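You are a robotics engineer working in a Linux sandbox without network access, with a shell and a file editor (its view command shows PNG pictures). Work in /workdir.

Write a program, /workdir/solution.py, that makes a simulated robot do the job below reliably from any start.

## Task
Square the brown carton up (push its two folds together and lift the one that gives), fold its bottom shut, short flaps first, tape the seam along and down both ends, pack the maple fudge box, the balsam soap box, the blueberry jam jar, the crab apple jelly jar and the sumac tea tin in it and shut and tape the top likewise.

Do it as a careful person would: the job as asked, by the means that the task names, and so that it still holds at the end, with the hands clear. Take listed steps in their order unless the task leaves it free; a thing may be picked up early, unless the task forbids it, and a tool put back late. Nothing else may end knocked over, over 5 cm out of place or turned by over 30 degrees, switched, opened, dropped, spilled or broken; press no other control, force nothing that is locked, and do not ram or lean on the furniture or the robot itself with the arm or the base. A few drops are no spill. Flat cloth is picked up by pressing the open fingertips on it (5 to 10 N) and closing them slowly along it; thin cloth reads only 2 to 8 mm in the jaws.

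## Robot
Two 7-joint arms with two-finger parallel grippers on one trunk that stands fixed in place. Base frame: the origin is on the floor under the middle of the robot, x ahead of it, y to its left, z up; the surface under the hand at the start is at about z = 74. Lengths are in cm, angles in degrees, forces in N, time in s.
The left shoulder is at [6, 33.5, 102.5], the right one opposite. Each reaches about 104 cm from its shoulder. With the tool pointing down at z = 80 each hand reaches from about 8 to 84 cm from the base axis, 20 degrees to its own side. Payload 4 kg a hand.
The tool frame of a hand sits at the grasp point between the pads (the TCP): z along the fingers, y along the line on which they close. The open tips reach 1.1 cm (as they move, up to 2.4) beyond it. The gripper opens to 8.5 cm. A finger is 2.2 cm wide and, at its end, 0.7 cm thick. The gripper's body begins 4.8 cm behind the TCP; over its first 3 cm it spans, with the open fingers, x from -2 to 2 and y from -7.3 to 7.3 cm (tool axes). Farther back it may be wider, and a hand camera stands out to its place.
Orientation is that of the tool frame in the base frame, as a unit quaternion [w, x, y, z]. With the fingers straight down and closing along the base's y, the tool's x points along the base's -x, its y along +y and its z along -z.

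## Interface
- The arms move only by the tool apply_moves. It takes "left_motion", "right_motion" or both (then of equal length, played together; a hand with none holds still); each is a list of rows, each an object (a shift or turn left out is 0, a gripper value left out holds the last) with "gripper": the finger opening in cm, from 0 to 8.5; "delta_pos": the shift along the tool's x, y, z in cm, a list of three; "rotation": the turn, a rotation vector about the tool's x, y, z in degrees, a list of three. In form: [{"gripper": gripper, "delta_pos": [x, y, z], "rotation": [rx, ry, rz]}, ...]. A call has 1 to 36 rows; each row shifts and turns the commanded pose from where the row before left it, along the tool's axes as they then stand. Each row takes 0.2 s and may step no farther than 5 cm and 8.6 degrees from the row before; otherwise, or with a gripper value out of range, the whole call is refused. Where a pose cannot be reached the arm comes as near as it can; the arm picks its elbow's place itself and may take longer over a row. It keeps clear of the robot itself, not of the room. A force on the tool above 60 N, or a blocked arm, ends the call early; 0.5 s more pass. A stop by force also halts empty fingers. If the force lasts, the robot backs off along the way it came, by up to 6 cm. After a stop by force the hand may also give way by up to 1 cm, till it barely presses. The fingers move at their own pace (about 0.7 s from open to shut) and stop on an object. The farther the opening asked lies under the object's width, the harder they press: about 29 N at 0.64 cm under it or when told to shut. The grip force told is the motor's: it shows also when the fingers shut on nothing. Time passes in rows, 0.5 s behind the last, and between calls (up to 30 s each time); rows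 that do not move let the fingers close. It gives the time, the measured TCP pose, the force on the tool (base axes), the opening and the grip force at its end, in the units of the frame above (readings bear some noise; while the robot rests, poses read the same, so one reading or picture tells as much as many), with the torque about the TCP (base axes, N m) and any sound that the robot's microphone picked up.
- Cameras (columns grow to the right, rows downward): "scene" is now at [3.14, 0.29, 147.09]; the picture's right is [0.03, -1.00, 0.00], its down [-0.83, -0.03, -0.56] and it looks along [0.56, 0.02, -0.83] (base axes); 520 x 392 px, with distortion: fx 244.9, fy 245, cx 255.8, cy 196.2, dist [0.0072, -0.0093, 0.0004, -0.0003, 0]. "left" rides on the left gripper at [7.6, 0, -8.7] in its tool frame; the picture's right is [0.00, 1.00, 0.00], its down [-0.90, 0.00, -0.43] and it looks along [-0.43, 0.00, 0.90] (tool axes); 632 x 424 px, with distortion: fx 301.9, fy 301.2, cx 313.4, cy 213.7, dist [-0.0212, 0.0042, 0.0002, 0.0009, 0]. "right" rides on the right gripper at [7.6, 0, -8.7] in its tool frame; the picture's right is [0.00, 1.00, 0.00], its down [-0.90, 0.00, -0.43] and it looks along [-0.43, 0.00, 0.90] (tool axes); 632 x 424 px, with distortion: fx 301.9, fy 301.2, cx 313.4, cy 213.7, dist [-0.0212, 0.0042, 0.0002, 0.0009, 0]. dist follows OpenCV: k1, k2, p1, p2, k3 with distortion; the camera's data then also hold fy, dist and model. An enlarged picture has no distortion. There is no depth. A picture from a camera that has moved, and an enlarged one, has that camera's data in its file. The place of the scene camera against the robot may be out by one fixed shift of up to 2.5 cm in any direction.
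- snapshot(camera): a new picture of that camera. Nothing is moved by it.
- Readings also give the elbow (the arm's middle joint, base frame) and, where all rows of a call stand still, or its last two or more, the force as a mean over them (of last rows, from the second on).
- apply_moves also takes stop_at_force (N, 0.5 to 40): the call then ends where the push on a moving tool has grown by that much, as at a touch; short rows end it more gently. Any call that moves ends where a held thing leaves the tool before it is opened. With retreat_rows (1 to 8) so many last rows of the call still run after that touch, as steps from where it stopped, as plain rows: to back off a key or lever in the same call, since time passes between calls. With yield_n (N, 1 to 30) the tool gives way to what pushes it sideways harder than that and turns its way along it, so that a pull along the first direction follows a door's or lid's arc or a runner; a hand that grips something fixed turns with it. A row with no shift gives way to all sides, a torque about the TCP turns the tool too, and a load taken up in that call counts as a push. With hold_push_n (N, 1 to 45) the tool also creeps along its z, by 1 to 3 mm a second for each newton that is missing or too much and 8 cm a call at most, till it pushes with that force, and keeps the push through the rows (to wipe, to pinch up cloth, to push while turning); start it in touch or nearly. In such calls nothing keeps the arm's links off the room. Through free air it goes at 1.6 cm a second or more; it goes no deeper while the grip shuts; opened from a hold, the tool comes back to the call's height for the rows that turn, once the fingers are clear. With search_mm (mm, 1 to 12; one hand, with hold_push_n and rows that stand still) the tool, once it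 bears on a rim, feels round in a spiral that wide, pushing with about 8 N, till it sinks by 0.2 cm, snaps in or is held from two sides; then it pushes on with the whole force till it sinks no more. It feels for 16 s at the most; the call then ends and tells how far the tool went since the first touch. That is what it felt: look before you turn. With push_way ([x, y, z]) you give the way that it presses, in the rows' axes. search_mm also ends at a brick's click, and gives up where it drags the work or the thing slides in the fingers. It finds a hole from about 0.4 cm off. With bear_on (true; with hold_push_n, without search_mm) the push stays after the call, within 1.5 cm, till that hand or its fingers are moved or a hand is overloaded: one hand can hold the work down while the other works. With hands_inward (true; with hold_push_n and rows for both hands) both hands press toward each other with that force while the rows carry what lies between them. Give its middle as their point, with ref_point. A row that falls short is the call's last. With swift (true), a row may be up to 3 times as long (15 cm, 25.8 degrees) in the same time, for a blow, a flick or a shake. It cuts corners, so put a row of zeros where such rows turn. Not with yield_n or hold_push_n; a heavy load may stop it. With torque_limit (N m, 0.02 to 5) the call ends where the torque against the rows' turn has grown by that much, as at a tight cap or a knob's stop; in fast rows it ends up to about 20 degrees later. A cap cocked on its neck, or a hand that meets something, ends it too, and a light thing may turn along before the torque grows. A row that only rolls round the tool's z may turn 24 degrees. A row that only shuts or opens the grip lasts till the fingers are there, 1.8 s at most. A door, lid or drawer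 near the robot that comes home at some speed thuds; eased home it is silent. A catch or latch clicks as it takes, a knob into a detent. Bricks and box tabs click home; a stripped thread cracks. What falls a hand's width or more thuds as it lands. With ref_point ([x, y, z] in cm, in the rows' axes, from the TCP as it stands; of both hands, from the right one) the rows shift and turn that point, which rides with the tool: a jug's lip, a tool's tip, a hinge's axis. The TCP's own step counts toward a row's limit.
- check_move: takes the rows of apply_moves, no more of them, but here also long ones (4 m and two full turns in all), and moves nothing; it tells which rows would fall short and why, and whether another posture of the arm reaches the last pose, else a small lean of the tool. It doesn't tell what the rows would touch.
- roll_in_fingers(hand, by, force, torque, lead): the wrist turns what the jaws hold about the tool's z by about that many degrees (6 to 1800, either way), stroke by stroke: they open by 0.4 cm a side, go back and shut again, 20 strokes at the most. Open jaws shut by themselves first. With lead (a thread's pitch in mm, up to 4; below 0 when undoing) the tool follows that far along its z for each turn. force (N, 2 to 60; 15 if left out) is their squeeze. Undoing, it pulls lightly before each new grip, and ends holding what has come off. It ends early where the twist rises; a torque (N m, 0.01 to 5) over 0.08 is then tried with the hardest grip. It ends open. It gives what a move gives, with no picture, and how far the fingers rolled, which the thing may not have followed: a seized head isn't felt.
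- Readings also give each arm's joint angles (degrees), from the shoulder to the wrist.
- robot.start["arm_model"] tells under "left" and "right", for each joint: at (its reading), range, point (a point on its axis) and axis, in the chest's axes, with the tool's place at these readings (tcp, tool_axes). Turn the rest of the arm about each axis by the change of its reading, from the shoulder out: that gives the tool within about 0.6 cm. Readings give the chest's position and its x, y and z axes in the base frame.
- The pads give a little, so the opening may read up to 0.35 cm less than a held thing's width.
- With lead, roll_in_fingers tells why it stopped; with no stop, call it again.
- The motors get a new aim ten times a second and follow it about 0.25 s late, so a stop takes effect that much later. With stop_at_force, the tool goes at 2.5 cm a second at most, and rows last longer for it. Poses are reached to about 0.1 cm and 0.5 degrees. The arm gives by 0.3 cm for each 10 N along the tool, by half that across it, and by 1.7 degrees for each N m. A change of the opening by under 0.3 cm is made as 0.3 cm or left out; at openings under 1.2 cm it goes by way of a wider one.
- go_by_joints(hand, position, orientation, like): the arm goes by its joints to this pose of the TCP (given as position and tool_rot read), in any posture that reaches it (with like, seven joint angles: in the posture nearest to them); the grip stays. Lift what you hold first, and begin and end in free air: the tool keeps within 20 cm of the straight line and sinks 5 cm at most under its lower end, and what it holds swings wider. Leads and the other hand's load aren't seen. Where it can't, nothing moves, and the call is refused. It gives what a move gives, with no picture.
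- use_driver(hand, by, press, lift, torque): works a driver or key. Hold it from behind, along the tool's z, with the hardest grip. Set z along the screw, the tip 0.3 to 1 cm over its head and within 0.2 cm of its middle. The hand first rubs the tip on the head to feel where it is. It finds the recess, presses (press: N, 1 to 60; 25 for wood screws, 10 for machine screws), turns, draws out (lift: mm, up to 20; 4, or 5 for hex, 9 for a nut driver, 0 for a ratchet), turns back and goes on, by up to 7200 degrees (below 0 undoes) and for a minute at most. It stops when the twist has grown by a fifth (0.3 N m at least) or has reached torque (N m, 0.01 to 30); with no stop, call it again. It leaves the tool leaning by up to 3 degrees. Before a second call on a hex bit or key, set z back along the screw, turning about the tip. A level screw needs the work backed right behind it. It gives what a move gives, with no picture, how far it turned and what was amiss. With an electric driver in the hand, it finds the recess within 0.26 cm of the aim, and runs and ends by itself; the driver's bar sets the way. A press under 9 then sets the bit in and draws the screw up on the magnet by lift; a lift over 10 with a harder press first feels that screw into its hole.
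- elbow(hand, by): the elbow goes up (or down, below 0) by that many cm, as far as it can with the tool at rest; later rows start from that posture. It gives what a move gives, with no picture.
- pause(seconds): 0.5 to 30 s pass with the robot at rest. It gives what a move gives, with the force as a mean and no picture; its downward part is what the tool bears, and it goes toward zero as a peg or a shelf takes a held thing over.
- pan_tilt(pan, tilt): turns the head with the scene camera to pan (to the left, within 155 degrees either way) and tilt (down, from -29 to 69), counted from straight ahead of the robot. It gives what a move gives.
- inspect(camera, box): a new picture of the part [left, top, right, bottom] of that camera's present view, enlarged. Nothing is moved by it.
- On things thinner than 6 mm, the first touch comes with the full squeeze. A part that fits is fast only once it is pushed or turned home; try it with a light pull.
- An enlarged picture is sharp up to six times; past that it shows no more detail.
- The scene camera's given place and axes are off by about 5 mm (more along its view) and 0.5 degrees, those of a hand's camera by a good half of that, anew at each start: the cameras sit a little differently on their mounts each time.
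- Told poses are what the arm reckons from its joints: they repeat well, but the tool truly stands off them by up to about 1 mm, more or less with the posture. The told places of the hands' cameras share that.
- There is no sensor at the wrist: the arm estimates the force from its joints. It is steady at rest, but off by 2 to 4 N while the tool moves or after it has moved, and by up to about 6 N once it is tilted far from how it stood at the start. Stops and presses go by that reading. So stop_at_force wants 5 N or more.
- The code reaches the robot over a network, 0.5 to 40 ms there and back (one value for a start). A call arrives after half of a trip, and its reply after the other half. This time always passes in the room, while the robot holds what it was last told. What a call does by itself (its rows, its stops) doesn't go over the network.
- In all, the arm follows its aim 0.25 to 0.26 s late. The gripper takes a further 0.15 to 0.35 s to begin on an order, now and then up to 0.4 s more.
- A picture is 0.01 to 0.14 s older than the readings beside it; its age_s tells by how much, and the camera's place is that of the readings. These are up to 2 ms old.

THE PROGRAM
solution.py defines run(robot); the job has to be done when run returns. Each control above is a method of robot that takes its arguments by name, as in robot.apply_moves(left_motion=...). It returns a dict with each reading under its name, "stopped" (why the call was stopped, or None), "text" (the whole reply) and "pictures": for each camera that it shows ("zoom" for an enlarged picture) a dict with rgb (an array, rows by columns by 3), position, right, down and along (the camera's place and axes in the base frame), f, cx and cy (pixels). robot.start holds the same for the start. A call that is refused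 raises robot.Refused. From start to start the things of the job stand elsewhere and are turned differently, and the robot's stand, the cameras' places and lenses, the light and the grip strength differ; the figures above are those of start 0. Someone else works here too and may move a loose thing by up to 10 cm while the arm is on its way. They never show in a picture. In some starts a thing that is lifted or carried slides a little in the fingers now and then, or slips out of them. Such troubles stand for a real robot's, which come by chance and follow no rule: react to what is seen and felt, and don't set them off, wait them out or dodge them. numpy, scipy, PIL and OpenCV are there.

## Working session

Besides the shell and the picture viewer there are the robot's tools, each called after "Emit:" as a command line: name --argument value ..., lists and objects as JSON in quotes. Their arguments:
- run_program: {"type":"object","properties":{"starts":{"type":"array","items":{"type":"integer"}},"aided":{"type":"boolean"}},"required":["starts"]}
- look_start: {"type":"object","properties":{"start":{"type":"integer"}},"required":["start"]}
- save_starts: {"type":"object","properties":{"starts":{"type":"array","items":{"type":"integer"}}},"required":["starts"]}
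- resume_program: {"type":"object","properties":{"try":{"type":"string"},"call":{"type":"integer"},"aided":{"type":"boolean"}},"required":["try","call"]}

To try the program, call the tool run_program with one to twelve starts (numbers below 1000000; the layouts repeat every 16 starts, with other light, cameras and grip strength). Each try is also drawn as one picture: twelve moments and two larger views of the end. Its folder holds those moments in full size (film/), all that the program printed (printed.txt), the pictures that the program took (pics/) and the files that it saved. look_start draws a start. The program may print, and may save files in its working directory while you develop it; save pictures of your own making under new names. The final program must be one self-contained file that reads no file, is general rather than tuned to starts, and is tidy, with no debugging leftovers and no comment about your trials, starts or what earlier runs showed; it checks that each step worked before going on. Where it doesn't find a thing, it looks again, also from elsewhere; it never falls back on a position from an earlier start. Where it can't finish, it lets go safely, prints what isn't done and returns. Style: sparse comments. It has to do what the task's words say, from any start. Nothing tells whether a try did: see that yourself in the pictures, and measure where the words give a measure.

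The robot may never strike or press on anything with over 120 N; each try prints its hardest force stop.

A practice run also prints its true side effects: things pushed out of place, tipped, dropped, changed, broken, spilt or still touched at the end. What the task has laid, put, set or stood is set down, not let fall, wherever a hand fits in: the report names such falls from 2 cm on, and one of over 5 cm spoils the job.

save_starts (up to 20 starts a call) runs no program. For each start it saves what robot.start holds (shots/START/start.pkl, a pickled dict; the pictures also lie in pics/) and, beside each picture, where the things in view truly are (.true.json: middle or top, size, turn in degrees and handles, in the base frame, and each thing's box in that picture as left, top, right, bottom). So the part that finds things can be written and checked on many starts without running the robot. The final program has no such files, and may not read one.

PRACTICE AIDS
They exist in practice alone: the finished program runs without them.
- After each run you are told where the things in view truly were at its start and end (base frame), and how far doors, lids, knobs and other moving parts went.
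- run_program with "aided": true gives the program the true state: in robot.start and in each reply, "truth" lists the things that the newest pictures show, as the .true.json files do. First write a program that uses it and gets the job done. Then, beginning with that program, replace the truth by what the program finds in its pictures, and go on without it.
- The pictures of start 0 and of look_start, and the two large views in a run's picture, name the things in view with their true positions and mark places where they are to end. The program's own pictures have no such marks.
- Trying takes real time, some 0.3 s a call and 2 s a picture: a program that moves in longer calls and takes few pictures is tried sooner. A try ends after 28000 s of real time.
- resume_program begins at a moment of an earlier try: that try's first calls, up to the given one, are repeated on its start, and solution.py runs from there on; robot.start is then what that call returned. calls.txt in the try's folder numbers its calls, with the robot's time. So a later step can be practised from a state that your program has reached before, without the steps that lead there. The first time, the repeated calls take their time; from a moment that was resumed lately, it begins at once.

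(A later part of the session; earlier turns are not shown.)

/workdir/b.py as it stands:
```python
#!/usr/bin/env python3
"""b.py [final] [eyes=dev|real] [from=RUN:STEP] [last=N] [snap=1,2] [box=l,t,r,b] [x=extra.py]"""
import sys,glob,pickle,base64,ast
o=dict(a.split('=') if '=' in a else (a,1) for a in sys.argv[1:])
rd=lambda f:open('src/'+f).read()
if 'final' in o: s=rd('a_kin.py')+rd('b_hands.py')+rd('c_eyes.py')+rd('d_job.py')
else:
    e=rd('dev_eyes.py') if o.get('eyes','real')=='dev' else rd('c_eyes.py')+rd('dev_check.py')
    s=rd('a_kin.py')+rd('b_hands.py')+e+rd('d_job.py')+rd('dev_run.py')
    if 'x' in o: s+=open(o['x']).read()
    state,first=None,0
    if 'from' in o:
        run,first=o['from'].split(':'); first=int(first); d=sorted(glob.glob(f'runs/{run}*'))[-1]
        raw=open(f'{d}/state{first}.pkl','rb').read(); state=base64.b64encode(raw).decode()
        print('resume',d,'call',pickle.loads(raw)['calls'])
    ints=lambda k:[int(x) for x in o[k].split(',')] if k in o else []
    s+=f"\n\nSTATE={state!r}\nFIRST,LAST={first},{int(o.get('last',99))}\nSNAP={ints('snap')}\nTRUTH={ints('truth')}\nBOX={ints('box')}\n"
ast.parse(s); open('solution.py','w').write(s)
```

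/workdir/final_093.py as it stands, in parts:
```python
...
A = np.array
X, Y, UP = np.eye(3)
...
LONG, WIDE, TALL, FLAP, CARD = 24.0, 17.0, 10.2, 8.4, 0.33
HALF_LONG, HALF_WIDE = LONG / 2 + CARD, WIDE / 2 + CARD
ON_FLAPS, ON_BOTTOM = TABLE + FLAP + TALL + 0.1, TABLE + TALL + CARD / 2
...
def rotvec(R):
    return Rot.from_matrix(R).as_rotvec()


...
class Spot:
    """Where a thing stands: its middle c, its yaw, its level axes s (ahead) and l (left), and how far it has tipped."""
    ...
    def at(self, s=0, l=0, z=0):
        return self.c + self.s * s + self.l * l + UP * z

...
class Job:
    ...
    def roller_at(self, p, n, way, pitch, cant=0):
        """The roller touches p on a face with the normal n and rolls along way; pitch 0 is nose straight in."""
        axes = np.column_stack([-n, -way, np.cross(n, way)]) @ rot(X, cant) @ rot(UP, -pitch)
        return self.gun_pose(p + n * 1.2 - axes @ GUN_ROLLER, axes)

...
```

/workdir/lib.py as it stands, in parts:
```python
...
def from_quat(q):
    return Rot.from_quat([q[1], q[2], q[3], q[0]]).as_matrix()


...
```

Emit:
resume_program --try "094_start169" --call 399

```text
start 169: the program ran to its end; ended at 887 s after 1 calls; force stops 0; side effects: gift carton front top is still touched; gift tape gun is still touched; picture: runs/095_start169/film.png
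truly, at the start (base frame, cm): brown carton middle [45.2, -6.0, 74.2], turned -97.0 degrees; maple fudge box middle [39.0, 21.6, 75.7], turned -175.0 degrees; brown carton inside top [40.7, -5.4, 82.8], turned -97.0 degrees; balsam soap box middle [46.8, 12.6, 75.4], turned -97.0 degrees; blueberry jam jar middle [25.6, 8.4, 77.0], turned 78.0 degrees; crab apple jelly jar middle [28.0, 23.1, 77.0], turned -141.0 degrees; sumac tea tin middle [58.6, 10.9, 77.1], turned -121.0 degrees; brown carton back wall middle [43.2, -22.8, 75.2], turned to 178.0 degrees (shut 90.0, open 0.0); brown carton left wall middle [45.6, -2.5, 74.9], turned to 2.0 degrees (shut 90.0, open 0.0); brown carton back bottom flap middle [33.9, -21.7, 75.2], turned to 0.0 degrees (shut 90.0, open 0.0); brown carton back top flap middle [52.5, -23.9, 75.2], turned to 0.0 degrees (shut 90.0, open 0.0); brown carton front bottom flap middle [35.8, -4.9, 74.2], turned to 0.0 degrees (shut 90.0, open 0.0); brown carton front top flap middle [54.5, -7.1, 74.2], turned to 0.0 degrees (shut 90.0, open 0.0); brown carton left bottom flap middle [36.6, -1.4, 74.9], turned to 0.0 degrees (shut 90.0, open 0.0); brown carton left top flap middle [54.5, -3.5, 74.9], turned to 0.0 degrees (shut 90.0, open 0.0); carton leaflet middle [71.6, -18.0, 87.3], turned -106.0 degrees
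truly, at the end (base frame, cm): brown carton middle [37.2, 4.3, 79.2], turned 30.0 degrees; maple fudge box middle [35.6, -6.5, 76.5], turned -150.0 degrees; brown carton inside top [41.5, -3.2, 74.8], turned 30.0 degrees; balsam soap box middle [48.6, 0.9, 76.1], turned -150.0 degrees; sumac tea tin middle [38.4, 1.1, 77.4], turned 92.0 degrees; brown carton front top flap middle [39.3, 0.6, 84.3], turned to 90.3 degrees (shut 90.0, open 0.0); red tape gun middle [17.2, -17.2, 91.3], turned 32.0 degrees; brown carton left top flap middle [34.9, -6.8, 83.9], turned to 90.0 degrees (shut 90.0, open 0.0); brown carton back top flap middle [44.2, -6.6, 84.3], turned to 90.2 degrees (shut 90.0, open 0.0); brown carton front bottom flap middle [39.3, 0.6, 74.2], turned to 90.0 degrees (shut 90.0, open 0.0); brown carton left wall middle [31.2, -9.1, 79.2], turned to 87.7 degrees (shut 90.0, open 0.0); brown carton left bottom flap middle [34.9, -6.8, 74.5], turned to 89.7 degrees (shut 90.0, open 0.0); brown carton back bottom flap middle [44.2, -6.6, 74.2], turned to 90.0 degrees (shut 90.0, open 0.0); brown carton back wall middle [46.4, -10.4, 79.2], turned to 92.3 degrees (shut 90.0, open 0.0); carton leaflet middle [71.6, -18.0, 87.3], turned -106.0 degrees
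truly, parts that move: brown carton back wall turns from 90 (shut) to 0 (open) degrees: 178 at the start, 90.2 to 178 on the way, 92.3 at the end; brown carton left wall turns from 90 (shut) to 0 (open) degrees: 2 at the start, 2 to 89.8 on the way, 87.7 at the end; brown carton back bottom flap turns from 90 (shut) to 0 (open) degrees: 0 at the start, 0 to 90.3 on the way, 90 at the end; brown carton back top flap turns from 90 (shut) to 0 (open) degrees: 0 at the start, -0.4 to 90.3 on the way, 90.2 at the end; brown carton front bottom flap turns from 90 (shut) to 0 (open) degrees: 0 at the start, -3.3 to 90.3 on the way, 90 at the end; brown carton front top flap turns from 90 (shut) to 0 (open) degrees: 0 at the start, -0.7 to 90.3 on the way, 90.3 at the end; brown carton left bottom flap turns from 90 (shut) to 0 (open) degrees: 0 at the start, 0 to 135.5 on the way, 89.7 at the end; brown carton left top flap turns from 90 (shut) to 0 (open) degrees: 0 at the start, 0 to 130.7 on the way, 90 at the end
time_s: 887.2
left_position: [38.03, 3.64, 86.74]
left_tool_rot: [0.201, 0.488, 0.842, -0.113]
left_force: [-1.1, 4.3, 22.3]
left_still pressing with: 22
left_torque: [0.17, 0.31, 0.28]
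left_finger_gap: 5.2
left_grip_force: 5.4
left_joint angles: [-15.7, 54.8, -83.8, 128.1, 89.2, 48.2, 121.4]
left_elbow: [38.5, 43.3, 127.19]
right_position: [12.76, -19.61, 90.66]
right_tool_rot: [-0.668, 0.715, 0.06, -0.197]
right_force: [-0.3, -2.5, -0.5]
right_torque: [-0.76, -0.38, 0.22]
right_finger_gap: 2.21
right_grip_force: 26.9
right_joint angles: [-74.2, 80.7, -42.0, 140.7, -1.3, 48.5, 37.7]
right_elbow: [16.6, -73.11, 109.69]
right hand out of reach, approached as far as the arm can: row 3 (row 3: the arm would meet the robot's body; short by 0.5 cm and 1.0 degrees)
right joints allow a turn about the tool's z of: [100.0, -120.0]
chest position: [-0.04, -0.02, 102.49]
chest axes: [[1.0, 0.0, 0.0003], [0.0, 1.0, 0.0], [-0.0003, 0.0, 1.0]]
head pan, tilt: [-5.0, 57.0]
```

Emit:
resume_program --try "094_start169" --call 405

```text
start 169: the program ran to its end; ended at 902 s after 1 calls; force stops 0; side effects: gift carton front top is still touched; gift tape gun is still touched; picture: runs/096_start169/film.png
truly, at the start (base frame, cm): brown carton middle [45.2, -6.0, 74.2], turned -97.0 degrees; maple fudge box middle [39.0, 21.6, 75.7], turned -175.0 degrees; brown carton inside top [40.7, -5.4, 82.8], turned -97.0 degrees; balsam soap box middle [46.8, 12.6, 75.4], turned -97.0 degrees; blueberry jam jar middle [25.6, 8.4, 77.0], turned 78.0 degrees; crab apple jelly jar middle [28.0, 23.1, 77.0], turned -141.0 degrees; sumac tea tin middle [58.6, 10.9, 77.1], turned -121.0 degrees; brown carton back wall middle [43.2, -22.8, 75.2], turned to 178.0 degrees (shut 90.0, open 0.0); brown carton left wall middle [45.6, -2.5, 74.9], turned to 2.0 degrees (shut 90.0, open 0.0); brown carton back bottom flap middle [33.9, -21.7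, 75.2], turned to 0.0 degrees (shut 90.0, open 0.0); brown carton back top flap middle [52.5, -23.9, 75.2], turned to 0.0 degrees (shut 90.0, open 0.0); brown carton front bottom flap middle [35.8, -4.9, 74.2], turned to 0.0 degrees (shut 90.0, open 0.0); brown carton front top flap middle [54.5, -7.1, 74.2], turned to 0.0 degrees (shut 90.0, open 0.0); brown carton left bottom flap middle [36.6, -1.4, 74.9], turned to 0.0 degrees (shut 90.0, open 0.0); brown carton left top flap middle [54.5, -3.5, 74.9], turned to 0.0 degrees (shut 90.0, open 0.0); carton leaflet middle [71.6, -18.0, 87.3], turned -106.0 degrees
truly, at the end (base frame, cm): brown carton middle [37.2, 4.3, 79.2], turned 30.0 degrees; brown carton front top flap middle [39.3, 0.6, 84.3], turned to 90.2 degrees (shut 90.0, open 0.0); red tape gun middle [38.4, -42.7, 77.8], turned 5.0 degrees; brown carton left top flap middle [34.9, -6.8, 83.9], turned to 90.0 degrees (shut 90.0, open 0.0); brown carton back top flap middle [44.2, -6.6, 84.3], turned to 90.2 degrees (shut 90.0, open 0.0); brown carton front bottom flap middle [39.3, 0.6, 74.2], turned to 90.0 degrees (shut 90.0, open 0.0); brown carton right wall middle [52.3, 3.0, 79.2], turned to 87.7 degrees (shut 90.0, open 0.0); brown carton left wall middle [31.2, -9.1, 79.2], turned to 87.7 degrees (shut 90.0, open 0.0); carton leaflet middle [71.6, -18.0, 87.3], turned -106.0 degrees
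truly, parts that move: brown carton back wall turns from 90 (shut) to 0 (open) degrees: 178 at the start, 178 to 178 on the way, 178 at the end; brown carton left wall turns from 90 (shut) to 0 (open) degrees: 2 at the start, 2 to 87.7 on the way, 87.7 at the end; brown carton back bottom flap turns from 90 (shut) to 0 (open) degrees: 0 at the start, 0 to 0 on the way, 0 at the end; brown carton back top flap turns from 90 (shut) to 0 (open) degrees: 0 at the start, 0 to 90.2 on the way, 90.2 at the end; brown carton front bottom flap turns from 90 (shut) to 0 (open) degrees: 0 at the start, 0 to 90 on the way, 90 at the end; brown carton front top flap turns from 90 (shut) to 0 (open) degrees: 0 at the start, 0 to 90.3 on the way, 90.2 at the end; brown carton left bottom flap turns from 90 (shut) to 0 (open) degrees: 0 at the start, 0 to 0 on the way, 0 at the end; brown carton left top flap turns from 90 (shut) to 0 (open) degrees: 0 at the start, 0 to 90 on the way, 90 at the end
time_s: 901.6
left_position: [38.02, 3.62, 86.74]
left_tool_rot: [0.202, 0.488, 0.842, -0.112]
left_force: [-1.3, 3.7, 22.0]
left_still pressing with: 22
left_torque: [0.18, 0.28, 0.24]
left_finger_gap: 5.2
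left_grip_force: 5.4
left_joint angles: [-15.7, 54.8, -83.8, 128.2, 89.2, 48.2, 121.3]
left_elbow: [38.4, 43.3, 127.29]
right_position: [33.05, -44.99, 77.58]
right_tool_rot: [-0.058, 0.984, 0.035, 0.162]
right_force: [-0.8, -1.9, -0.2]
right_torque: [-0.06, 0.03, 0.12]
right_finger_gap: 2.21
right_grip_force: 26.9
right_joint angles: [-63.9, 36.1, -28.5, 145.0, 11.3, -6.8, 34.3]
right_elbow: [16.3, -55.31, 136.69]
right hand out of reach, approached as far as the arm can: row 18 (row 18: joint 4 at its end (1 is at the shoulder); short by 0.6 cm and 3.0 degrees)
right joints allow a turn about the tool's z of: [300.0, -200.0]
chest position: [-0.03, -0.02, 102.49]
chest axes: [[1.0, 0.0, 0.0003], [0.0, 1.0, 0.0], [-0.0003, 0.0, 1.0]]
head pan, tilt: [-5.0, 57.0]
```

```bash
cd /workdir && sed -n 1,150p src/d_job.py
```

```text
def flap_axes(out, angle):
    """Along a flap of the wall that faces out, and its outer normal, when folded in by the angle."""
    return UP * cosd(angle) - out * sind(angle), out * cosd(angle) + UP * sind(angle)


class Body(namedtuple('Body', 'half depth below above rise upright')):
    """The carton between the hands: half its width and depth, its reach below and above the middle of its walls,
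    the hands' height over that middle, and the roll at which it stands upright."""

    def corners(self, roll):
        return A([[s, 0, z] for s in (-self.depth, self.depth) for z in (-self.below, self.above)]) @ rot(Y, roll).T


class Job:
    def __init__(self, robot):
        self.hands = Hands(robot)
        self.eyes = Eyes(robot, self.hands)
        self.packed = {}
        self.gun_back = None

    def expect(self, holds, trouble, kind=Trouble):
        if not holds:
            raise kind(trouble)

    def retry(self, step):
        for _ in range(4):
            try:
                return step()
            except Miss as miss:
                print('Once more: %s.' % miss)
                self.hands.back_off(*HANDS)
        return step()

    def expect_still(self, found, spot):
        self.expect(not found or found.near(spot, 2.2, 6), 'the carton has moved', Miss)

    def block(self, spot, half_s, half_l, top):
        self.hands.blocks['carton'] = at_height(spot.c, TABLE), rot(UP, spot.yaw), A([half_s, half_l, top - TABLE])

    def best(self, options):
        """Of options that map hands to paths, the one that the arms follow with the least strain."""
        costs = [sum(self.hands.cost(h, option[h]) for h in HANDS if h in option) + option.get('cost', 0)
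                 for option in options]
        self.expect(np.isfinite(min(costs, default=np.inf)), 'the work is out of reach')
        return options[int(np.argmin(costs))]

    # The table

    def find_leaflet(self):
        self.leaflet = self.eyes.leaflet()
        if self.leaflet:
            axes = rot(UP, self.leaflet.yaw) @ rot(Y, 28)
            self.hands.blocks['leaflet'] = self.leaflet.at(-0.7) + axes[:, 2] * 15.3, axes, A([0.5, 21, 15.3])

    def from_leaflet(self, p):
        stand = Spot(self.leaflet.at(20), self.leaflet.yaw) if self.leaflet else Spot(X * 200, 0)
        return outside(p, stand, 20, 21)

    def find_goods(self):
        self.hands.park('left')
        self.goods = self.eyes.goods(self.goods)

    def find_carton(self):
        eyes, top = self.eyes, self.box.c[2] + FLAP
        self.box = eyes.seek(lambda: eyes.sure(eyes.carton(self.box, HALF_LONG, HALF_WIDE, top), 0.42), 'the carton')
        self.block(self.box, HALF_LONG, HALF_WIDE, top)
        return self.box

    def survey(self):
        eyes = self.eyes
        self.hands.park(*HANDS)
        eyes.face(-5)
        self.find_leaflet()
        self.flat = eyes.seek(eyes.measure_cameras, 'the flat carton')
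        self.block(self.flat, TALL / 2 + FLAP, (LONG + WIDE) / 2, TABLE + 1.3)
        self.find_leaflet()
        self.gun = eyes.seek(eyes.gun_from_above, 'the tape gun')
        self.goods = eyes.goods(GOODS)
        self.borders = eyes.borders([self.flat, *self.goods.values()])
        self.edge = self.borders[0].at(l=-12)[0]
        # The tape gun's whole way is in reach only along this line of places.
        nearest = np.clip(self.edge + 15.5, 40.5, 51)
        for x in np.linspace(max(47, nearest), nearest, 15):
            self.work = Spot([x, -10 + 0.95 * (49 - x), TABLE], 19.5 + 1.5 * (49 - x))
            if self.behind(Spot(at_height(self.work.c, ON_BOTTOM), self.work.yaw), 8 + 1.2 * (47 - x)) > 1.5:
                break
        self.middle = Spot([max(x, 44.5), -11, TABLE], 0)

    def shift_needed(self):
        """How far the flat carton has to go to the left for the right hand to fit in beside the tape gun."""
        corners = np.vstack([prism(circle(5.35, GUN_HUB), 0, 0), prism(oblong(6.4, 1.1), 0, 0), [GUN_ROLLER]])
        s, l, _ = self.flat.local(self.gun.c + corners @ rot(UP, self.gun.yaw).T).T
        return max(l[np.abs(s) < 7.5] + 26.5, default=0)

    def tube_spot(self):
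        """Where the squared tube will lie: it is drawn into easy reach while it opens."""
        p = self.flat.at(l=8.5 - np.clip(self.flat.at(l=8.5)[1] + 20, 0, 15))
        p[0] = np.clip(p[0], 42, max(48, self.edge + 16))
        tube = Spot(p, self.flat.yaw - np.clip(self.flat.yaw, -14, 14))
        room = self.hands.from_blocks(A([tube.at(TALL / 2 + FLAP, l) for l in (-13, 13)]), 'leaflet').min()
        return Spot(tube.at(-np.clip(2.5 - room, 0, 6)), tube.yaw)

    def room_left(self, p):
        """How far points lie from all that the carton and the low fingers will sweep."""
        tube, work, middle = self.tube_spot(), self.work, self.middle
        flat = Spot(self.flat.at(l=max(0, self.shift_needed())), self.flat.yaw)
        gaps = [outside(p, Spot(flat.at(l=22), flat.yaw), 6.5, 3.5),
                norm((p - tube.at(-12, 13))[..., :2]) - 9, norm((p - work.c)[..., :2]) - 17,
                outside(p, middle, 18, HALF_LONG + 1.5), outside(p, Spot(middle.at(2.5, 19.5), 0), 3, 4.5),
                outside(p, work, HALF_LONG, HALF_WIDE) - 7]
        gaps += [outside(p, tube.toward(end, t), 15, HALF_LONG + 1.5)
                 for end in (middle, Spot(flat.at(l=7), flat.yaw)) for t in np.linspace(0, 1, 5)]
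        return np.min(gaps, axis=0)

    def in_the_way(self, name):
        length, width, _ = GOODS[name]
        spot = self.goods[name]
        rim = [spot.at(s * length / 2, l * width / 2) for s in (-1, 1) for l in (-1, 1)]
        return self.room_left(A(rim)).min() if length > width else self.room_left(spot.c) - width / 2

    def free_places(self, name):
        """Where a good can stand out of the way, the nearest places first."""
        length = GOODS[name][0]
        p = A([[x, y, TABLE] for x in np.arange(self.edge + 7, 72) for y in range(-5, 50)])
        gaps = [self.room_left(p) - 1.5 - 0.6 * length, outside(p, self.flat, 13.5, 20.5) - 2 - 0.6 * length,
                19 - np.abs(norm(p[:, :2] - [6, 33.5]) - 46), self.from_leaflet(p) - 9]
        gaps += [side.local(p)[:, 0] - 2.5 - 0.6 * length for side in self.borders]
        gaps += [from_good(p, other, spot) - 4.5 - length / 2 for other, spot in self.goods.items() if other != name]
        room = np.min(gaps, axis=0)
        self.expect(room.max() > -1.5, 'no free place for the ' + name)
        order = np.argsort(norm(p - self.goods[name].c) + 30 * np.maximum(0, 0.5 - room))
        return p[order][room[order] > min(room.max(), 0) - 1]

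    def make_room(self):
        for _ in range(14):
            name = min(self.goods, key=self.in_the_way)
            if self.in_the_way(name) < 0:
                self.set_aside(name)
                continue
            self.find_goods()
            if min(map(self.in_the_way, self.goods)) > -0.7:
                return
        raise Trouble('the goods stay in the way')

    # The goods

    def grasp_height(self, name):
        return 3.4 if GOODS[name][2] > 5 else 2.65
```

```bash
cd /workdir && sed -n 150,605p src/d_job.py
```

```text
        return 3.4 if GOODS[name][2] > 5 else 2.65

    def room_round(self, name, pose):
        """The room round the open hand at a good."""
        (p, R), half = pose, GOODS[name][1] / 2
        fingers = [[x * part, side * (half + y), z, 0] for side in (-1, 1) for part in (-1, 0, 1)
                   for x, y, z in ((1.1, 2, 1.5), (1.9, 4, -2.2))]
        balls = np.vstack([fingers, HAND_BALLS[5:]])
        low = p + balls[:, :3] @ R.T
        room = [(np.maximum(from_good(low, other, spot), low[:, 2] - TABLE - GOODS[other][2]) - balls[:, 3]).min()
                for other, spot in self.goods.items() if other != name]
        return min(room + [self.hands.room_at(shifted(pose, UP * height)) for height in (1.5, 8)])

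    def crowding(self, name, pose):
        return 3 * max(0, 1.5 - self.room_round(name, pose)) ** 2

    def draw_box_clear(self, name, grasp):
        """A box that the fingers cannot get round is drawn into the open by its top."""
        hands, spot, (length, width, height), options = self.hands, self.goods[name], GOODS[name], []
        for way in (frame(spot.yaw + turn)[0] for turn in range(0, 360, 30)):
            rim = A([spot.at(s * length / 2, l * width / 2) + way * far
                     for s in (-1, 0, 1) for l in (-1, 0, 1) for far in (2, 5)])
            gaps = [from_good(rim, other, there) for other, there in self.goods.items() if other != name]
            gaps += [side.local(rim)[:, 0] for side in self.borders] + [hands.from_blocks(rim)]
            press = touching(spot.at(z=height), UP, leaning(way, 20), 0)
            rooms = A([np.min(gaps), hands.room_at(press), self.room_round(name, shifted(grasp, way * 5))])
            options.append({'left': [shifted(press, UP * 12), press, shifted(press, way * 5)],
                            'cost': 3 * np.sum(np.maximum(0, 2.5 - rooms) ** 2)})
        _, press, end = self.best(options)['left']
        hands.drag('left', press, 0, end[0] - press[0])
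        hands.withdraw('left')

    def grasps(self, name, lean, onward):
        """Ways to look at a good from above, to take it and to carry it onward."""
        spot = self.goods[name]
        poses = [(at_height(spot.c, TABLE + self.grasp_height(name)), leaning(frame(spot.yaw + turn)[0], lean))
                 for turn in range(0, 360, 180 if 'box' in name else 30)]
        for pose in sorted(poses, key=lambda pose: self.crowding(name, pose) + 0.1 * pose[1][0, 0])[:6]:
            yield {'left': [shifted(pose, UP * 17), pose, shifted(pose, UP * 9)] + onward(pose),
                   'cost': self.crowding(name, pose)}

    def standing_up(self, name):
        """The same for a round good on its side: taken from its lid's end, it is turned up about the closing line."""
        spot, (_, width, height) = self.goods[name], GOODS[name]
        places = self.free_places(name)[::15][:15] + UP * (height / 2 + 0.9)

        def awkward(end):
            stretch = norm(end[0] - end[1][:, 2] * 31 - self.hands.arm['left'].point[1])
            return self.crowding(name, end) + ((stretch - 52) / 15) ** 2 + norm(end[0] - spot.c) / 30

        for lean in (35, 22, 6):
            pose = spot.at(0.9, 0, width / 2 + 0.4), leaning(spot.s, lean)
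            look = pose[0] + UP * 17, leaning(spot.s, 6)
            ends = [(p, leaning(frame(yaw)[0], max(lean - 90, -68))) for p in places for yaw in range(0, 360, 30)]
            for end in sorted(ends, key=awkward)[:10:2]:
                yield {'left': [look, pose, shifted(pose, UP * 9)] + self.down_to(end),
                       'cost': self.crowding(name, pose) + awkward(end) - lean / 20}

    def down_to(self, pose):
        return [shifted(pose, UP * height) for height in (9, 5.5, -0.4)]

    def pick(self, name, lean, onward):
        """Takes a good and gives its way onward, or None after a miss. One that has fallen over is stood up first."""
        hands, width = self.hands, GOODS[name][1]
        for _ in range(6):
            spot = self.goods[name]
            path = self.best(list(self.standing_up(name) if spot.tipped else self.grasps(name, lean, onward)))['left']
            if 'box' in name and self.room_round(name, path[1]) < 0.3:
                self.draw_box_clear(name, path[1])
                break
            hands.travel('left', path, gap=8.5)
            found = self.eyes.good(name, self.goods)
            if not found:
                break
            self.goods[name] = found
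            if found.tipped != spot.tipped or not found.near(spot, 3, 15):
                continue
            pose = path[1][0] + found.c - spot.c, rot(UP, found.yaw - spot.yaw) @ path[1][1]
            hands.go(left=shifted(pose, UP * 8), grip={'left': width + 2})
            if hands.move(left=pose, step=1.5, stop_at_force=12):
                hands.grip(left=width - 0.5)
            if not hands.holds('left') or abs(hands.gap('left') - width) > 0.5:
                hands.grip(left=width + 2)
                hands.go(left=shifted(hands.aim['left'], UP * 10))
                break
            way = [shifted(pose, UP * 9)] + path[3:]
            if not spot.tipped:
                return way
            if not self.put_down(name, way):
                break
        return None

    def place(self, name, over, down):
        """Carries a good over and feels its way down. What cannot be set down there goes back to where it stood."""
        hands, (_, width, height) = self.hands, GOODS[name]
        start, there = hands.aim['left'], False
        if hands.move(left=over + down[:1], laden=True):
            # A good that has slid in the fingers touches down early.
            there = hands.feel_down('left', down[1:]) < min(5.4, height - 0.2) and hands.holds('left')
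            if there or not hands.holds('left'):
                hands.grip(left=width + 1)
            up = [pose for pose in down[::-1] if pose[0][2] > hands.aim['left'][0][2] + 1]
            hands.move(left=up or down[0], step=2)
        if hands.holds('left'):
            level = max(hands.aim['left'][0][2] + 2, over[-1][0][2])
            hands.move(left=[(at_height(p, level), R) for p, R in (hands.aim['left'], start)], laden=True)
            hands.feel_down('left', [shifted(start, -UP * 0.4)])
            hands.grip(left=width + 1.5)
            hands.go(left=shifted(hands.aim['left'], UP * 10))
        return there

    def put_down(self, name, way):
        there = self.place(name, way[:2], way[2:])
        if there:
            self.hands.go(left=shifted(way[-1], UP * 11))
            self.goods[name] = Spot(at_height(way[-1][0], TABLE), self.goods[name].yaw)
        return there

    def set_aside(self, name):
        def onward(pose):
            return self.down_to((self.free_places(name)[0] + UP * self.grasp_height(name), pose[1]))

        way = self.pick(name, 12, onward)
        if not (way and self.put_down(name, way)):
            self.find_goods()

    def put_in(self, name, s, l, side, lean):
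        """s and l are the place along and across the seam; the camera's side and the lean keep the hand inside."""
        box = self.find_carton()
        if not box.near(self.work, 3, 8):
            box = self.retry(lambda: self.take_by_flap(lambda box: []))
            self.let_flap_go()
            self.hands.park('right')
        inward = frame(box.yaw + side)[0]
        floor = TABLE + CARD + (0.4 if abs(s) > 3 else 0)
        end, rim = at_height(box.at(s, l), floor + self.grasp_height(name)), ON_BOTTOM + FLAP - floor
        down = [(end + inward * shy + UP * height, leaning(inward, lean * part)) for shy, height, part in (
            (2, rim + 4, 0.2), (1.5, rim - 3, 0.5), (0, 8, 1), (0, -0.4, 1))]

        def onward(pose):
            high = at_height(pose[0], down[0][0][2]) - X * max(0, pose[0][0] - 60) * 0.5
            return [(high, pose[1])] + down

        way = self.pick(name, lean, onward)
        if way:
            there = self.place(name, way[:2], down)
            if norm(self.hands.aim['left'][0] - down[0][0]) > 2:
                self.hands.travel('left', down[:1])
            self.hands.grip(left=8.5)
            found = self.eyes.in_carton(name, box, self.packed)
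            if found or there:
                self.packed[name] = found or Spot(end, box.yaw)
                del self.goods[name]
        self.hands.park('left')

    def pack(self):
        """The boxes go to the ends, where the short flaps dip in, and the tall things across the middle."""
        slots = ((-7.25, 0, 0, 12), (7.75, 0, 180, 12), (1.0, 0, 180, 12), (-1.0, -5.4, 90, 22), (-1.0, 5.4, -90, 22))
        for name, slot in zip(GOODS, slots):
            for _ in range(6):
                self.put_in(name, *slot)
                if name in self.packed:
                    break
                self.find_goods()
            self.expect(name in self.packed, 'the %s is not packed' % name)

    # Squaring the carton up

    def shift_flat(self, by):
        hands, flat = self.hands, self.flat
        hands.drag('right', touching(flat.at(z=1.1), UP, leaning(-flat.l, 10), 8.5), 8.5, flat.l * by)
        hands.park('right')
        self.flat = self.eyes.seek(self.eyes.flat_from_above, 'the flat carton')

    def square(self):
        hands, gap = self.hands, 5.0

        def edge(p, out, lean):
            R = leaning(out, lean)
            return p - R[:, 2] * tip_reach(gap) + R[:, 0] * 1.1, R

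        def fingers(angle, push, rise=0.0):
            """The fingertips' inner edges lie in the two folds, pushed together by a little more than fits."""
            flat, tube = self.flat, self.tube_spot()
            bottom = Spot(flat.at(l=8.5), flat.yaw).toward(tube, 1 - cosd(angle))
            lean = np.interp(angle, [50, 90], [9, 20])
            l = bottom.l
            left = bottom.at(0, 12 - push + np.interp(angle, [50, 90], [0, 0.4]), 0.42 + 2.2 * (sind(lean) - sind(9)))
            right = bottom.at(0, -12 - WIDE * cosd(angle) + push, 0.38 + WIDE * sind(angle) + rise)
            return {'left': edge(left, l, lean), 'right': edge(right, -l, np.interp(angle, [0, 60], [15, 20]))}

        def through(*stages):
            return {h: [stage[h] for stage in stages] for h in HANDS}

        def above(by):
            return {h: (p + (UP - X * np.clip(p[0] / 20 - 3, 0, 0.6) * (by > 5)) * by, R)
                    for h, (p, R) in fingers(2, -1).items()}

        def come():
            found = self.eyes.seek(self.eyes.flat_from_above, 'the flat carton')
            if not found.near(self.flat, 1, 2):
                self.flat = found
                self.block(self.flat, TALL / 2 + FLAP, (LONG + WIDE) / 2, TABLE + 1.3)
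                self.make_room()
            if self.shift_needed() > 0.5:
                self.shift_flat(self.shift_needed())
            plan = through(above(17), above(0), fingers(45, 0), fingers(90, 0))
            for hand in HANDS:
                hands.travel(hand, plan[hand], gap=8.5)
            found = self.eyes.flat(self.flat)
            self.expect(found and found.near(self.flat, 1.5, 4), 'the carton has moved', Miss)
            self.flat = found
            hands.go(**above(2.5), grip={h: gap for h in HANDS})
            self.expect(hands.move(**above(0), step=0.8, stop_at_force=10), 'a hand came down on the carton', Miss)
            self.expect_still(self.eyes.flat_from_above(), self.flat)

        self.retry(come)
        free = {h: hands.force(h) for h in HANDS}

        def pushing():
            return sum(SIDE[h] * (hands.force(h) - free[h]) @ self.flat.l for h in HANDS) / 2

        hands.go(**through(fingers(2, 0.3), fingers(2, 0.3, 1.5), fingers(2, 0.9, 1.5)), step=0.35)
        preload = [8, 15, 30, 60, 90], [0.9, 0.75, 0.4, 0.2, 0.15]
        hands.go(**through(*(fingers(a, np.interp(a, *preload)) for a in range(10, 36, 5))), step=0.7)
        self.expect(1 < pushing() < 17, 'the carton does not open')
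        hands.go(**through(*(fingers(a, np.interp(a, *preload)) for a in range(40, 91, 5))), step=1.2)
        tube = self.tube_spot()
        self.tube = Spot(tube.at(z=HALF_WIDE), tube.yaw)

    def lock(self):
        """Folds the left short flap of the bottom in, which keeps the tube square, while the right hand holds it."""
        hands, tube = self.hands, self.tube
        top = tube.c[2] + HALF_WIDE
        self.block(tube, TALL / 2 + FLAP, HALF_LONG, top)

        def on_top(l, side, height, gap):
            return touching(tube.at(0, l, HALF_WIDE + height), UP, leaning(side * tube.l, 20), gap)

        def press(hand, l, gap, newtons):
            hands.go(**{hand: [on_top(l, SIDE[hand], 2.5, gap), on_top(l, SIDE[hand], 0.3, gap)]}, step=2,
                     grip={hand: gap})
            height = hands.bear(hand, newtons) - on_top(l, SIDE[hand], 0, gap)[0][2]
            self.expect(abs(height) < 1, 'the carton is not squared')

        hands.go(right=shifted(hands.aim['right'], -UP * 0.5), step=0.3)
        corner = hands.aim['right'][0][2]
        hands.move(right=hands.aim['right'], rest=5, hold_push_n=14, bear_on=True)
        hands.settle('right')
        self.expect(hands.pose('right')[0][2] > corner - 1.5, 'the carton slipped from the right hand')
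        p, R = hands.aim['left']
        hands.go(left=[(p + tube.l * 2, R), (p + tube.l * 4 + UP * 19, R)], step=2.5)
        press('left', 10, 5, 10)
        p, R = hands.pose('right')
        hands.go(right=(p - R[:, 2] * 3, R), step=1)
        hands.settle('right')
        press('right', -1, 7, 17)
        hands.lift_off('left')
        hands.go(left=on_top(19, 1, 5, 5), grip={'left': 0})

        def finger(angle, heading):
            along = -tube.s * cosd(angle) - tube.l * sind(angle)
            n = tube.l * cosd(angle) - tube.s * sind(angle)
            w, pitch = np.interp(angle, [0, 120], heading), np.interp(angle, [0, 30, 90], [48, 45, 28])
            level = tube.s * sind(w) - tube.l * cosd(w)
            R = tool(level * cosd(pitch) - UP * sind(pitch), np.cross(level, UP))
            return touching(tube.at(-4.7, LONG / 2, -3.6) + along * 6.3 + n * CARD, n, R, 0)

        options = []
        for heading, last, cost in (((25, 60), 125, 0), ((10, 45), 112, 0.5), ((0, 35), 105, 1)):
            fold = [finger(a, heading) for a in np.linspace(-12, last, 14)]
            near = shifted(fold[0], tube.l * 3 + UP * 4)
            options.append({'left': [shifted(near, tube.l * 2 + tube.s * 4 + UP * 13), near] + fold, 'cost': cost})
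        path = self.best(options)['left']
        hands.travel('left', path)
        hands.go(left=path[1:], step=2, rest=3)
        hands.go(left=path[-2::-1], step=3)
        hands.lift_off('right', 4)

    # Turning the carton over between both hands

    def clamp(self, body, spot, roll, tilt, lift, apart):
        """Both hands on the walls that face left and right. They rock on their fingertips' edges as they tilt."""
        middle = at_height(spot.c, TABLE + lift - body.corners(roll)[:, 2].min())
        axes, poses = rot(UP, spot.yaw) @ rot(Y, roll), {}
        for hand in HANDS:
            n = Y * SIDE[hand]
            R = tool(-n * cosd(tilt) - UP * sind(tilt), n * sind(tilt) - UP * cosd(tilt))
            face = n * (body.half + apart) + UP * body.rise + np.sign(tilt) * 1.1 * (UP + R[:, 0])
            poses[hand] = middle + axes @ (face - R[:, 2] * tip_reach(6)), axes @ R
        return poses

    def roll_plan(self, body, start, done, roll, yaw):
        """Stages are the carton's spot and roll, the hands' tilt, the lift and the hands' distance from the walls."""
        def tilt(angle):
            return np.interp(abs(angle), [0, 60, 120, 180], [30, 0, 0, -30])

        middle, squeeze = Spot(self.middle.c, yaw), -0.7
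        stages = [(start, done, 2.2 * tilt(done), lift, apart) for lift, apart in ((10, 4), (0, 2.5), (0, squeeze))]
        stages += [(start.toward(middle, t), done, (2.2 - 1.2 * t) * tilt(done), 1.5, squeeze)
                   for t in np.linspace(0, 1, 6)]
        stages += [(middle, a, tilt(a), 1.5, squeeze) for a in np.linspace(done, roll, abs(roll - done) // 10 + 1)[1:]]
        stages += [(middle, roll, tilt(roll), lift, apart) for lift, apart in ((-0.05, squeeze), (0, 2), (4, 6))]
        poses = [self.clamp(body, *stage) for stage in stages]
        return {'stages': stages, **{h: [pose[h] for pose in poses] for h in HANDS}}

    def find_resting(self, body, spot, rolls):
        """The carton's spot and which of the rolls it rests at, or None."""
        found = []
        for roll in rolls:
            s, _, z = body.corners(roll).T
            outline = np.ptp(s) / 2, body.half, TABLE + np.ptp(z)
            prior = Spot(at_height(spot.at(s.mean()), TABLE - z.min()), spot.yaw)
            hull, score = self.eyes.carton(prior, *outline, lying=(roll - body.upright) % 180 != 0)
            found.append((score, roll, hull, Spot(hull.at(-s.mean()), hull.yaw), outline))
        score, roll, hull, spot, outline = max(found, key=lambda f: f[0])
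        if score < 0.38:
            return None
        self.block(hull, *outline)
        return spot, roll

    def roll_over(self, body, spot, ends):
        """Where the carton slips out on the way, the hands take it again as it has come to rest."""
        hands, rolls = self.hands, [0]

        def attempt():
            nonlocal spot, rolls
            spot, done = self.eyes.seek(lambda: self.find_resting(body, spot, rolls), 'the carton')
            if abs(done) == ends[0][0]:
                return
            plan = self.best([self.roll_plan(body, spot, done, *end) for end in ends if done * end[0] >= 0])

            def part(a, b):
                return {h: plan[h][a:b] for h in HANDS}

            for hand in HANDS:
                hands.travel(hand, plan[hand], gap=6)
            self.expect(hands.move(**part(1, 2), step=2.5, stop_at_force=14), 'a hand came down on the carton', Miss)
            found = self.find_resting(body, spot, [done])
            self.expect_still(found and found[0], spot)
            free = {h: hands.force(h) for h in HANDS}
            hands.go(**part(2, 3), step=0.6, rest=1)
            pressing = min(SIDE[h] * (hands.force(h) - free[h]) @ spot.l for h in HANDS)
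            self.expect(pressing > 4, 'the hands missed the carton', Miss)
            whole = (hands.move(**part(3, -3), step=2, turn=5, laden=True)
                     and hands.move(**part(-3, -2), step=0.5, rest=1, laden=True))
            reached = -1 if whole else np.argmin([steps(hands.aim['left'], pose, 0.5, 2) for pose in plan['left']])
            spot, roll = plan['stages'][reached][:2]
            rolls = [rest for rest in range(-180, 181, 90) if abs(rest - roll) < 62]
            for apart, lift, step in ((2.7, 0, 0.6), (4, 4, 3.5)):
                hands.go(**{h: shifted(hands.aim[h], spot.l * SIDE[h] * apart + UP * lift) for h in HANDS},
                         step=step, grip={h: 6 for h in HANDS})
            self.block(spot, 14, body.half, TABLE + np.ptp(body.corners(roll)[:, 2]))
            self.expect(whole, 'the carton slipped from the hands', Miss)

        self.retry(attempt)
        return spot

    def stand_up(self):
        body = Body(HALF_LONG, TALL / 2 + FLAP, HALF_WIDE, HALF_WIDE, 1.5, 90)
        spot = self.roll_over(body, self.tube, [(90, 0), (90, -10)])
        self.box = Spot(at_height(spot.c, ON_FLAPS), spot.yaw + 90)

    def turn_over(self):
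        body = Body(HALF_WIDE, HALF_LONG, TALL / 2 + FLAP + 0.1, TALL / 2 + CARD / 2, -2, 0)
        spot = self.roll_over(body, self.box, [(roll, yaw) for roll in (180, -180) for yaw in (5, -5)])
        self.box = Spot(at_height(spot.c, ON_BOTTOM), spot.yaw)
        self.hands.park(*HANDS)

    # Folding the flaps

    def take_by_flap(self, after):
        """The right hand pinches a long flap and draws the carton to its working place."""
        hands, box = self.hands, self.find_carton()
        goal = Spot(at_height(self.work.c, box.c[2]), self.work.yaw)
        if box.near(goal, 1.2, 2.5):
            goal = box
        options = []
        for side in (1, -1):
            spots = [box.toward(goal, t) for t in np.linspace(0, 1, 9)]
            drag = [(spot.at(0, -8.67, 4.9), leaning(side * spot.s, 0)) for spot in spots]
            options.append({'right': [shifted(drag[0], UP * 7.5)] + drag + [shifted(drag[-1], UP * 7)] + after(goal)})
        path = self.best(options)['right']
        hands.travel('right', path, gap=6)
        self.expect(hands.move(right=path[1], step=1.5, stop_at_force=8), 'a hand came down on the flap', Miss)
        hands.grip(right=0)
        self.expect(0.15 < hands.gap('right') < 0.8, 'the right hand missed the flap', Miss)
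        self.expect(hands.move(right=path[2:10], step=2, turn=5, laden=True), 'the flap slipped', Miss)
        self.box = goal
        self.expect(self.find_carton().near(goal, 1.5, 4), 'the carton has moved', Miss)
        return self.box

    def let_flap_go(self):
        self.hands.grip(right=2.5)
        self.hands.go(right=shifted(self.hands.aim['right'], UP * 7), step=2.5)

    def shut(self):
        """Short flaps first. Ends with the left hand holding both long flaps down at the near end."""
        hands = self.hands

        def on_edge(box, angle, lift=0.0):
            """Pressing on the flap's edge folds it without pushing the light carton away."""
            along, n = flap_axes(-box.l, angle)
            R, reach = leaning(-box.l, 25), FLAP - np.interp(angle, [15, 45], [0.35, 0.1])
            if angle <= 55:
                return box.at(3, -8.67, lift) + along * reach - R[:, 2] * tip_reach(6), R
            return touching(box.at(3, -8.67, lift) + along * 6.8 + n * CARD / 2, n, R, 6)

        def right_flap(box):
            return [on_edge(box, 0, 2.5)] + [on_edge(box, a) for a in (0, 25, 50, 70, 90)]

        hands.park(*HANDS)
        box = self.retry(lambda: self.take_by_flap(right_flap))

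        def short_flap(end):
            R, poses = leaning(-box.s, 10 + 10 * end), []
            for angle in np.linspace(-15, 135 if self.packed and end < 0 else 138, 11):
                along, n = flap_axes(end * box.s, angle)
                poses.append(touching(box.at(end * LONG / 2, 2.2, -0.4) + along * 6.8 + n * CARD, n, R, 0))
            high = box.c[2] + FLAP + 4
            return [(at_height(poses[0][0], high), R)] + poses + [(at_height(poses[-1][0], high), R)]

        def on_tips(lift):
            return touching(box.at(0, 4.5, lift - 0.3), UP, leaning(box.l, 0), 8.5)

        def astride(angle, lift=0.0):
            along, n = flap_axes(box.l, angle)
            p = box.at(-8.5, 8.67 - 3.5, lift) + along * np.interp(angle, [30, 90], [6.8, 5.17]) + n * CARD / 2
            return touching(p, UP, leaning(-box.s, 30), 7)

        far, near = short_flap(1), short_flap(-1)
        passing = (box.at(0, 4.5, FLAP + 4), leaning(-box.s, 10))
        left_flap = [astride(-12, 4.5)] + [astride(a) for a in range(-12, 91, 6)]
        hands.travel('left', far + near + [on_tips(12), on_tips(0), on_tips(12)] + left_flap
                     + self.aside(box, astride(90)), gap=0)
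        hands.go(left=far[1:-1], step=2, rest=2)
        hands.go(left=[far[-1], passing, near[0]])
        hands.go(left=near[1:-1], step=2, rest=2)
        hands.go(left=[near[-1], on_tips(12)])
        hands.go(left=on_tips(5), grip={'left': 8.5}, rest=3)
        hands.go(left=on_tips(0), step=1.2)

        self.let_flap_go()
        hands.go(right=on_edge(box, 0, 2.5), grip={'right': 6})
        hands.go(right=[on_edge(box, a) for a in range(0, 51, 5)], step=0.7)
        hands.go(left=[on_tips(12), left_flap[0]], grip={'left': 7})
        hands.go(right=[on_edge(box, a) for a in range(60, 91, 10)], step=1)
        level = hands.bear('right', 18) - on_edge(box, 90)[0][2]
        self.expect(abs(level) < 0.8, 'the right long flap is not down')
        hands.go(left=left_flap[1:], step=1.2)
        level = hands.bear('left', 20) - astride(90)[0][2]
        self.expect(abs(level) < 0.8, 'the left long flap is not down')
        hands.lift_off('right')
        hands.go(right=shifted(hands.aim['right'], UP * 5 - box.l * 8))
        self.block(box, HALF_LONG, HALF_WIDE, box.c[2] + 0.3)
```

```bash
cd /workdir && ./b.py final && cmp solution.py final_093.py && cat > t_169.py <<'E'
import numpy as np, pickle, glob
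from final_093 import *
np.set_printoptions(precision=2, suppress=True)
job = Job.__new__(Job)
box = Spot([41.5,-3.2,ON_BOTTOM],30)
s, top = box.s, box.at(z=CARD/2); near = top - s*HALF_LONG
w,x,y,z=[-0.668, 0.715, 0.06, -0.197]; R=Rot.from_quat([x,y,z,w]).as_matrix(); p=A([12.76,-19.61,90.66])
print(R)
for pitch in (12,16,20,24,28):
    P = job.roller_at(near + s*-1.5 - UP*1.5, -s, -UP, pitch)
    print(pitch, P[0], P[1].T@(p-P[0]), np.degrees(rotvec(P[1].T@R)))
E
python3 t_169.py; ls runs/094_start169/pics | tail -20; grep -n "def gun_in_hand" -A32 src/c_eyes.py
```

```text
[[ 0.92 -0.18 -0.36]
 [ 0.35 -0.1   0.93]
 [-0.2  -0.98 -0.03]]
12 [ 13.56 -19.33  90.15] [-0.92 -0.33  0.16] [ 0.13  8.93 -0.23]
16 [ 14.02 -19.06  91.33] [-1.13  1.02  0.16] [ 0.44  8.93 -4.23]
20 [ 14.56 -18.75  92.48] [-1.24  2.39  0.16] [ 0.75  8.91 -8.22]
24 [ 15.16 -18.4   93.58] [-1.27  3.76  0.16] [  1.06   8.89 -12.21]
28 [ 15.83 -18.02  94.62] [-1.19  5.12  0.16] [  1.38   8.86 -16.2 ]
390_zoom.json
390_zoom.png
415_right.json
415_right.png
419_right.json
419_right.png
422_right.json
422_right.png
424_right.json
424_right.png
435_right.json
435_right.png
442_right.json
442_right.png
446_right.json
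446_right.png
450_right.json
450_right.png
452_right.json
452_right.png
424:    def gun_in_hand(self):
425-        """The hub's shift in the gun's axes and its turn about the closing line, from the dark ring round it."""
426-        view, (p, R) = self.from_hand('right'), self.hands.pose('right')
427-        axes = R @ leaning(X, 0).T
428-        view.position, view.axes = (view.position - p) @ axes + GUN_GRASP - GUN_HUB, axes.T @ view.axes
429-        ring = A([[cosd(a), sind(a), 0] for a in range(0, 360, 4)])
430-
431-        def pixels(slip, points):
432-            return view.project(slip[:3] + points @ rot(Y, slip[3]).T)
433-
434-        def red_inside(slip):
435-            inner, outer = (pixels(slip, ring[None] * radius) for radius in (3.35, 3.85))
436-            red = view.tints['red']
437-            return np.mean((view.sample(red, inner) - view.sample(red, outer)) * view.shows(outer))
438-
439-        slip = max((A([x, 0, z, turn]) for x in np.arange(-1.5, 3.5, 0.25) for z in np.arange(-3.5, 2, 0.25)
440-                    for turn in (-10, 5, 20)), key=red_inside)
441-        dark = cv2.morphologyEx(view.tone.max(axis=2), cv2.MORPH_BLACKHAT, np.ones((19, 19), np.uint8))
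442-        for span in (0.5, 0.3, 0.15):
443-            across = pixels(slip, ring[:, None] * np.linspace(3.6 - span, 3.6 + span, 61)[:, None])
444-            depth = view.sample(dark, across) * view.shows(across).all(axis=1)[:, None]
445-            seen = depth.max(axis=1) > 0.3
446-            if seen.sum() < 20:
447-                return None
448-            weight = np.maximum(depth - 0.6 * depth.max(axis=1, keepdims=True), 0)[seen, :, None]
449-            marks, points = (across[seen] * weight).sum(axis=1) / weight.sum(axis=1), ring[seen] * 3.6
450-            normals = unit(pixels(slip, points @ rot(UP, 1)) - pixels(slip, points))[:, ::-1] * [1, -1]
451-
452-            def misses(slip):
453-                return np.r_[((pixels(slip, points) - marks) * normals).sum(axis=1), slip[1]]
454-
455-            def slopes(slip):
456-                return A([(misses(slip + d) - misses(slip)) / d.max() for d in np.diag([0.02, 0.02, 0.02, 0.3])]).T
```

```bash
cd /workdir && ls runs/095_start169/pics runs/095_start169/film
```

```text
runs/095_start169/film:
00_0s.png
01_50s.png
02_76s.png
03_116s.png
04_152s.png
05_229s.png
06_290s.png
07_403s.png
08_500s.png
09_702s.png
10_823s.png
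11_887s.png

runs/095_start169/pics:
451_scene.json
451_scene.png
```

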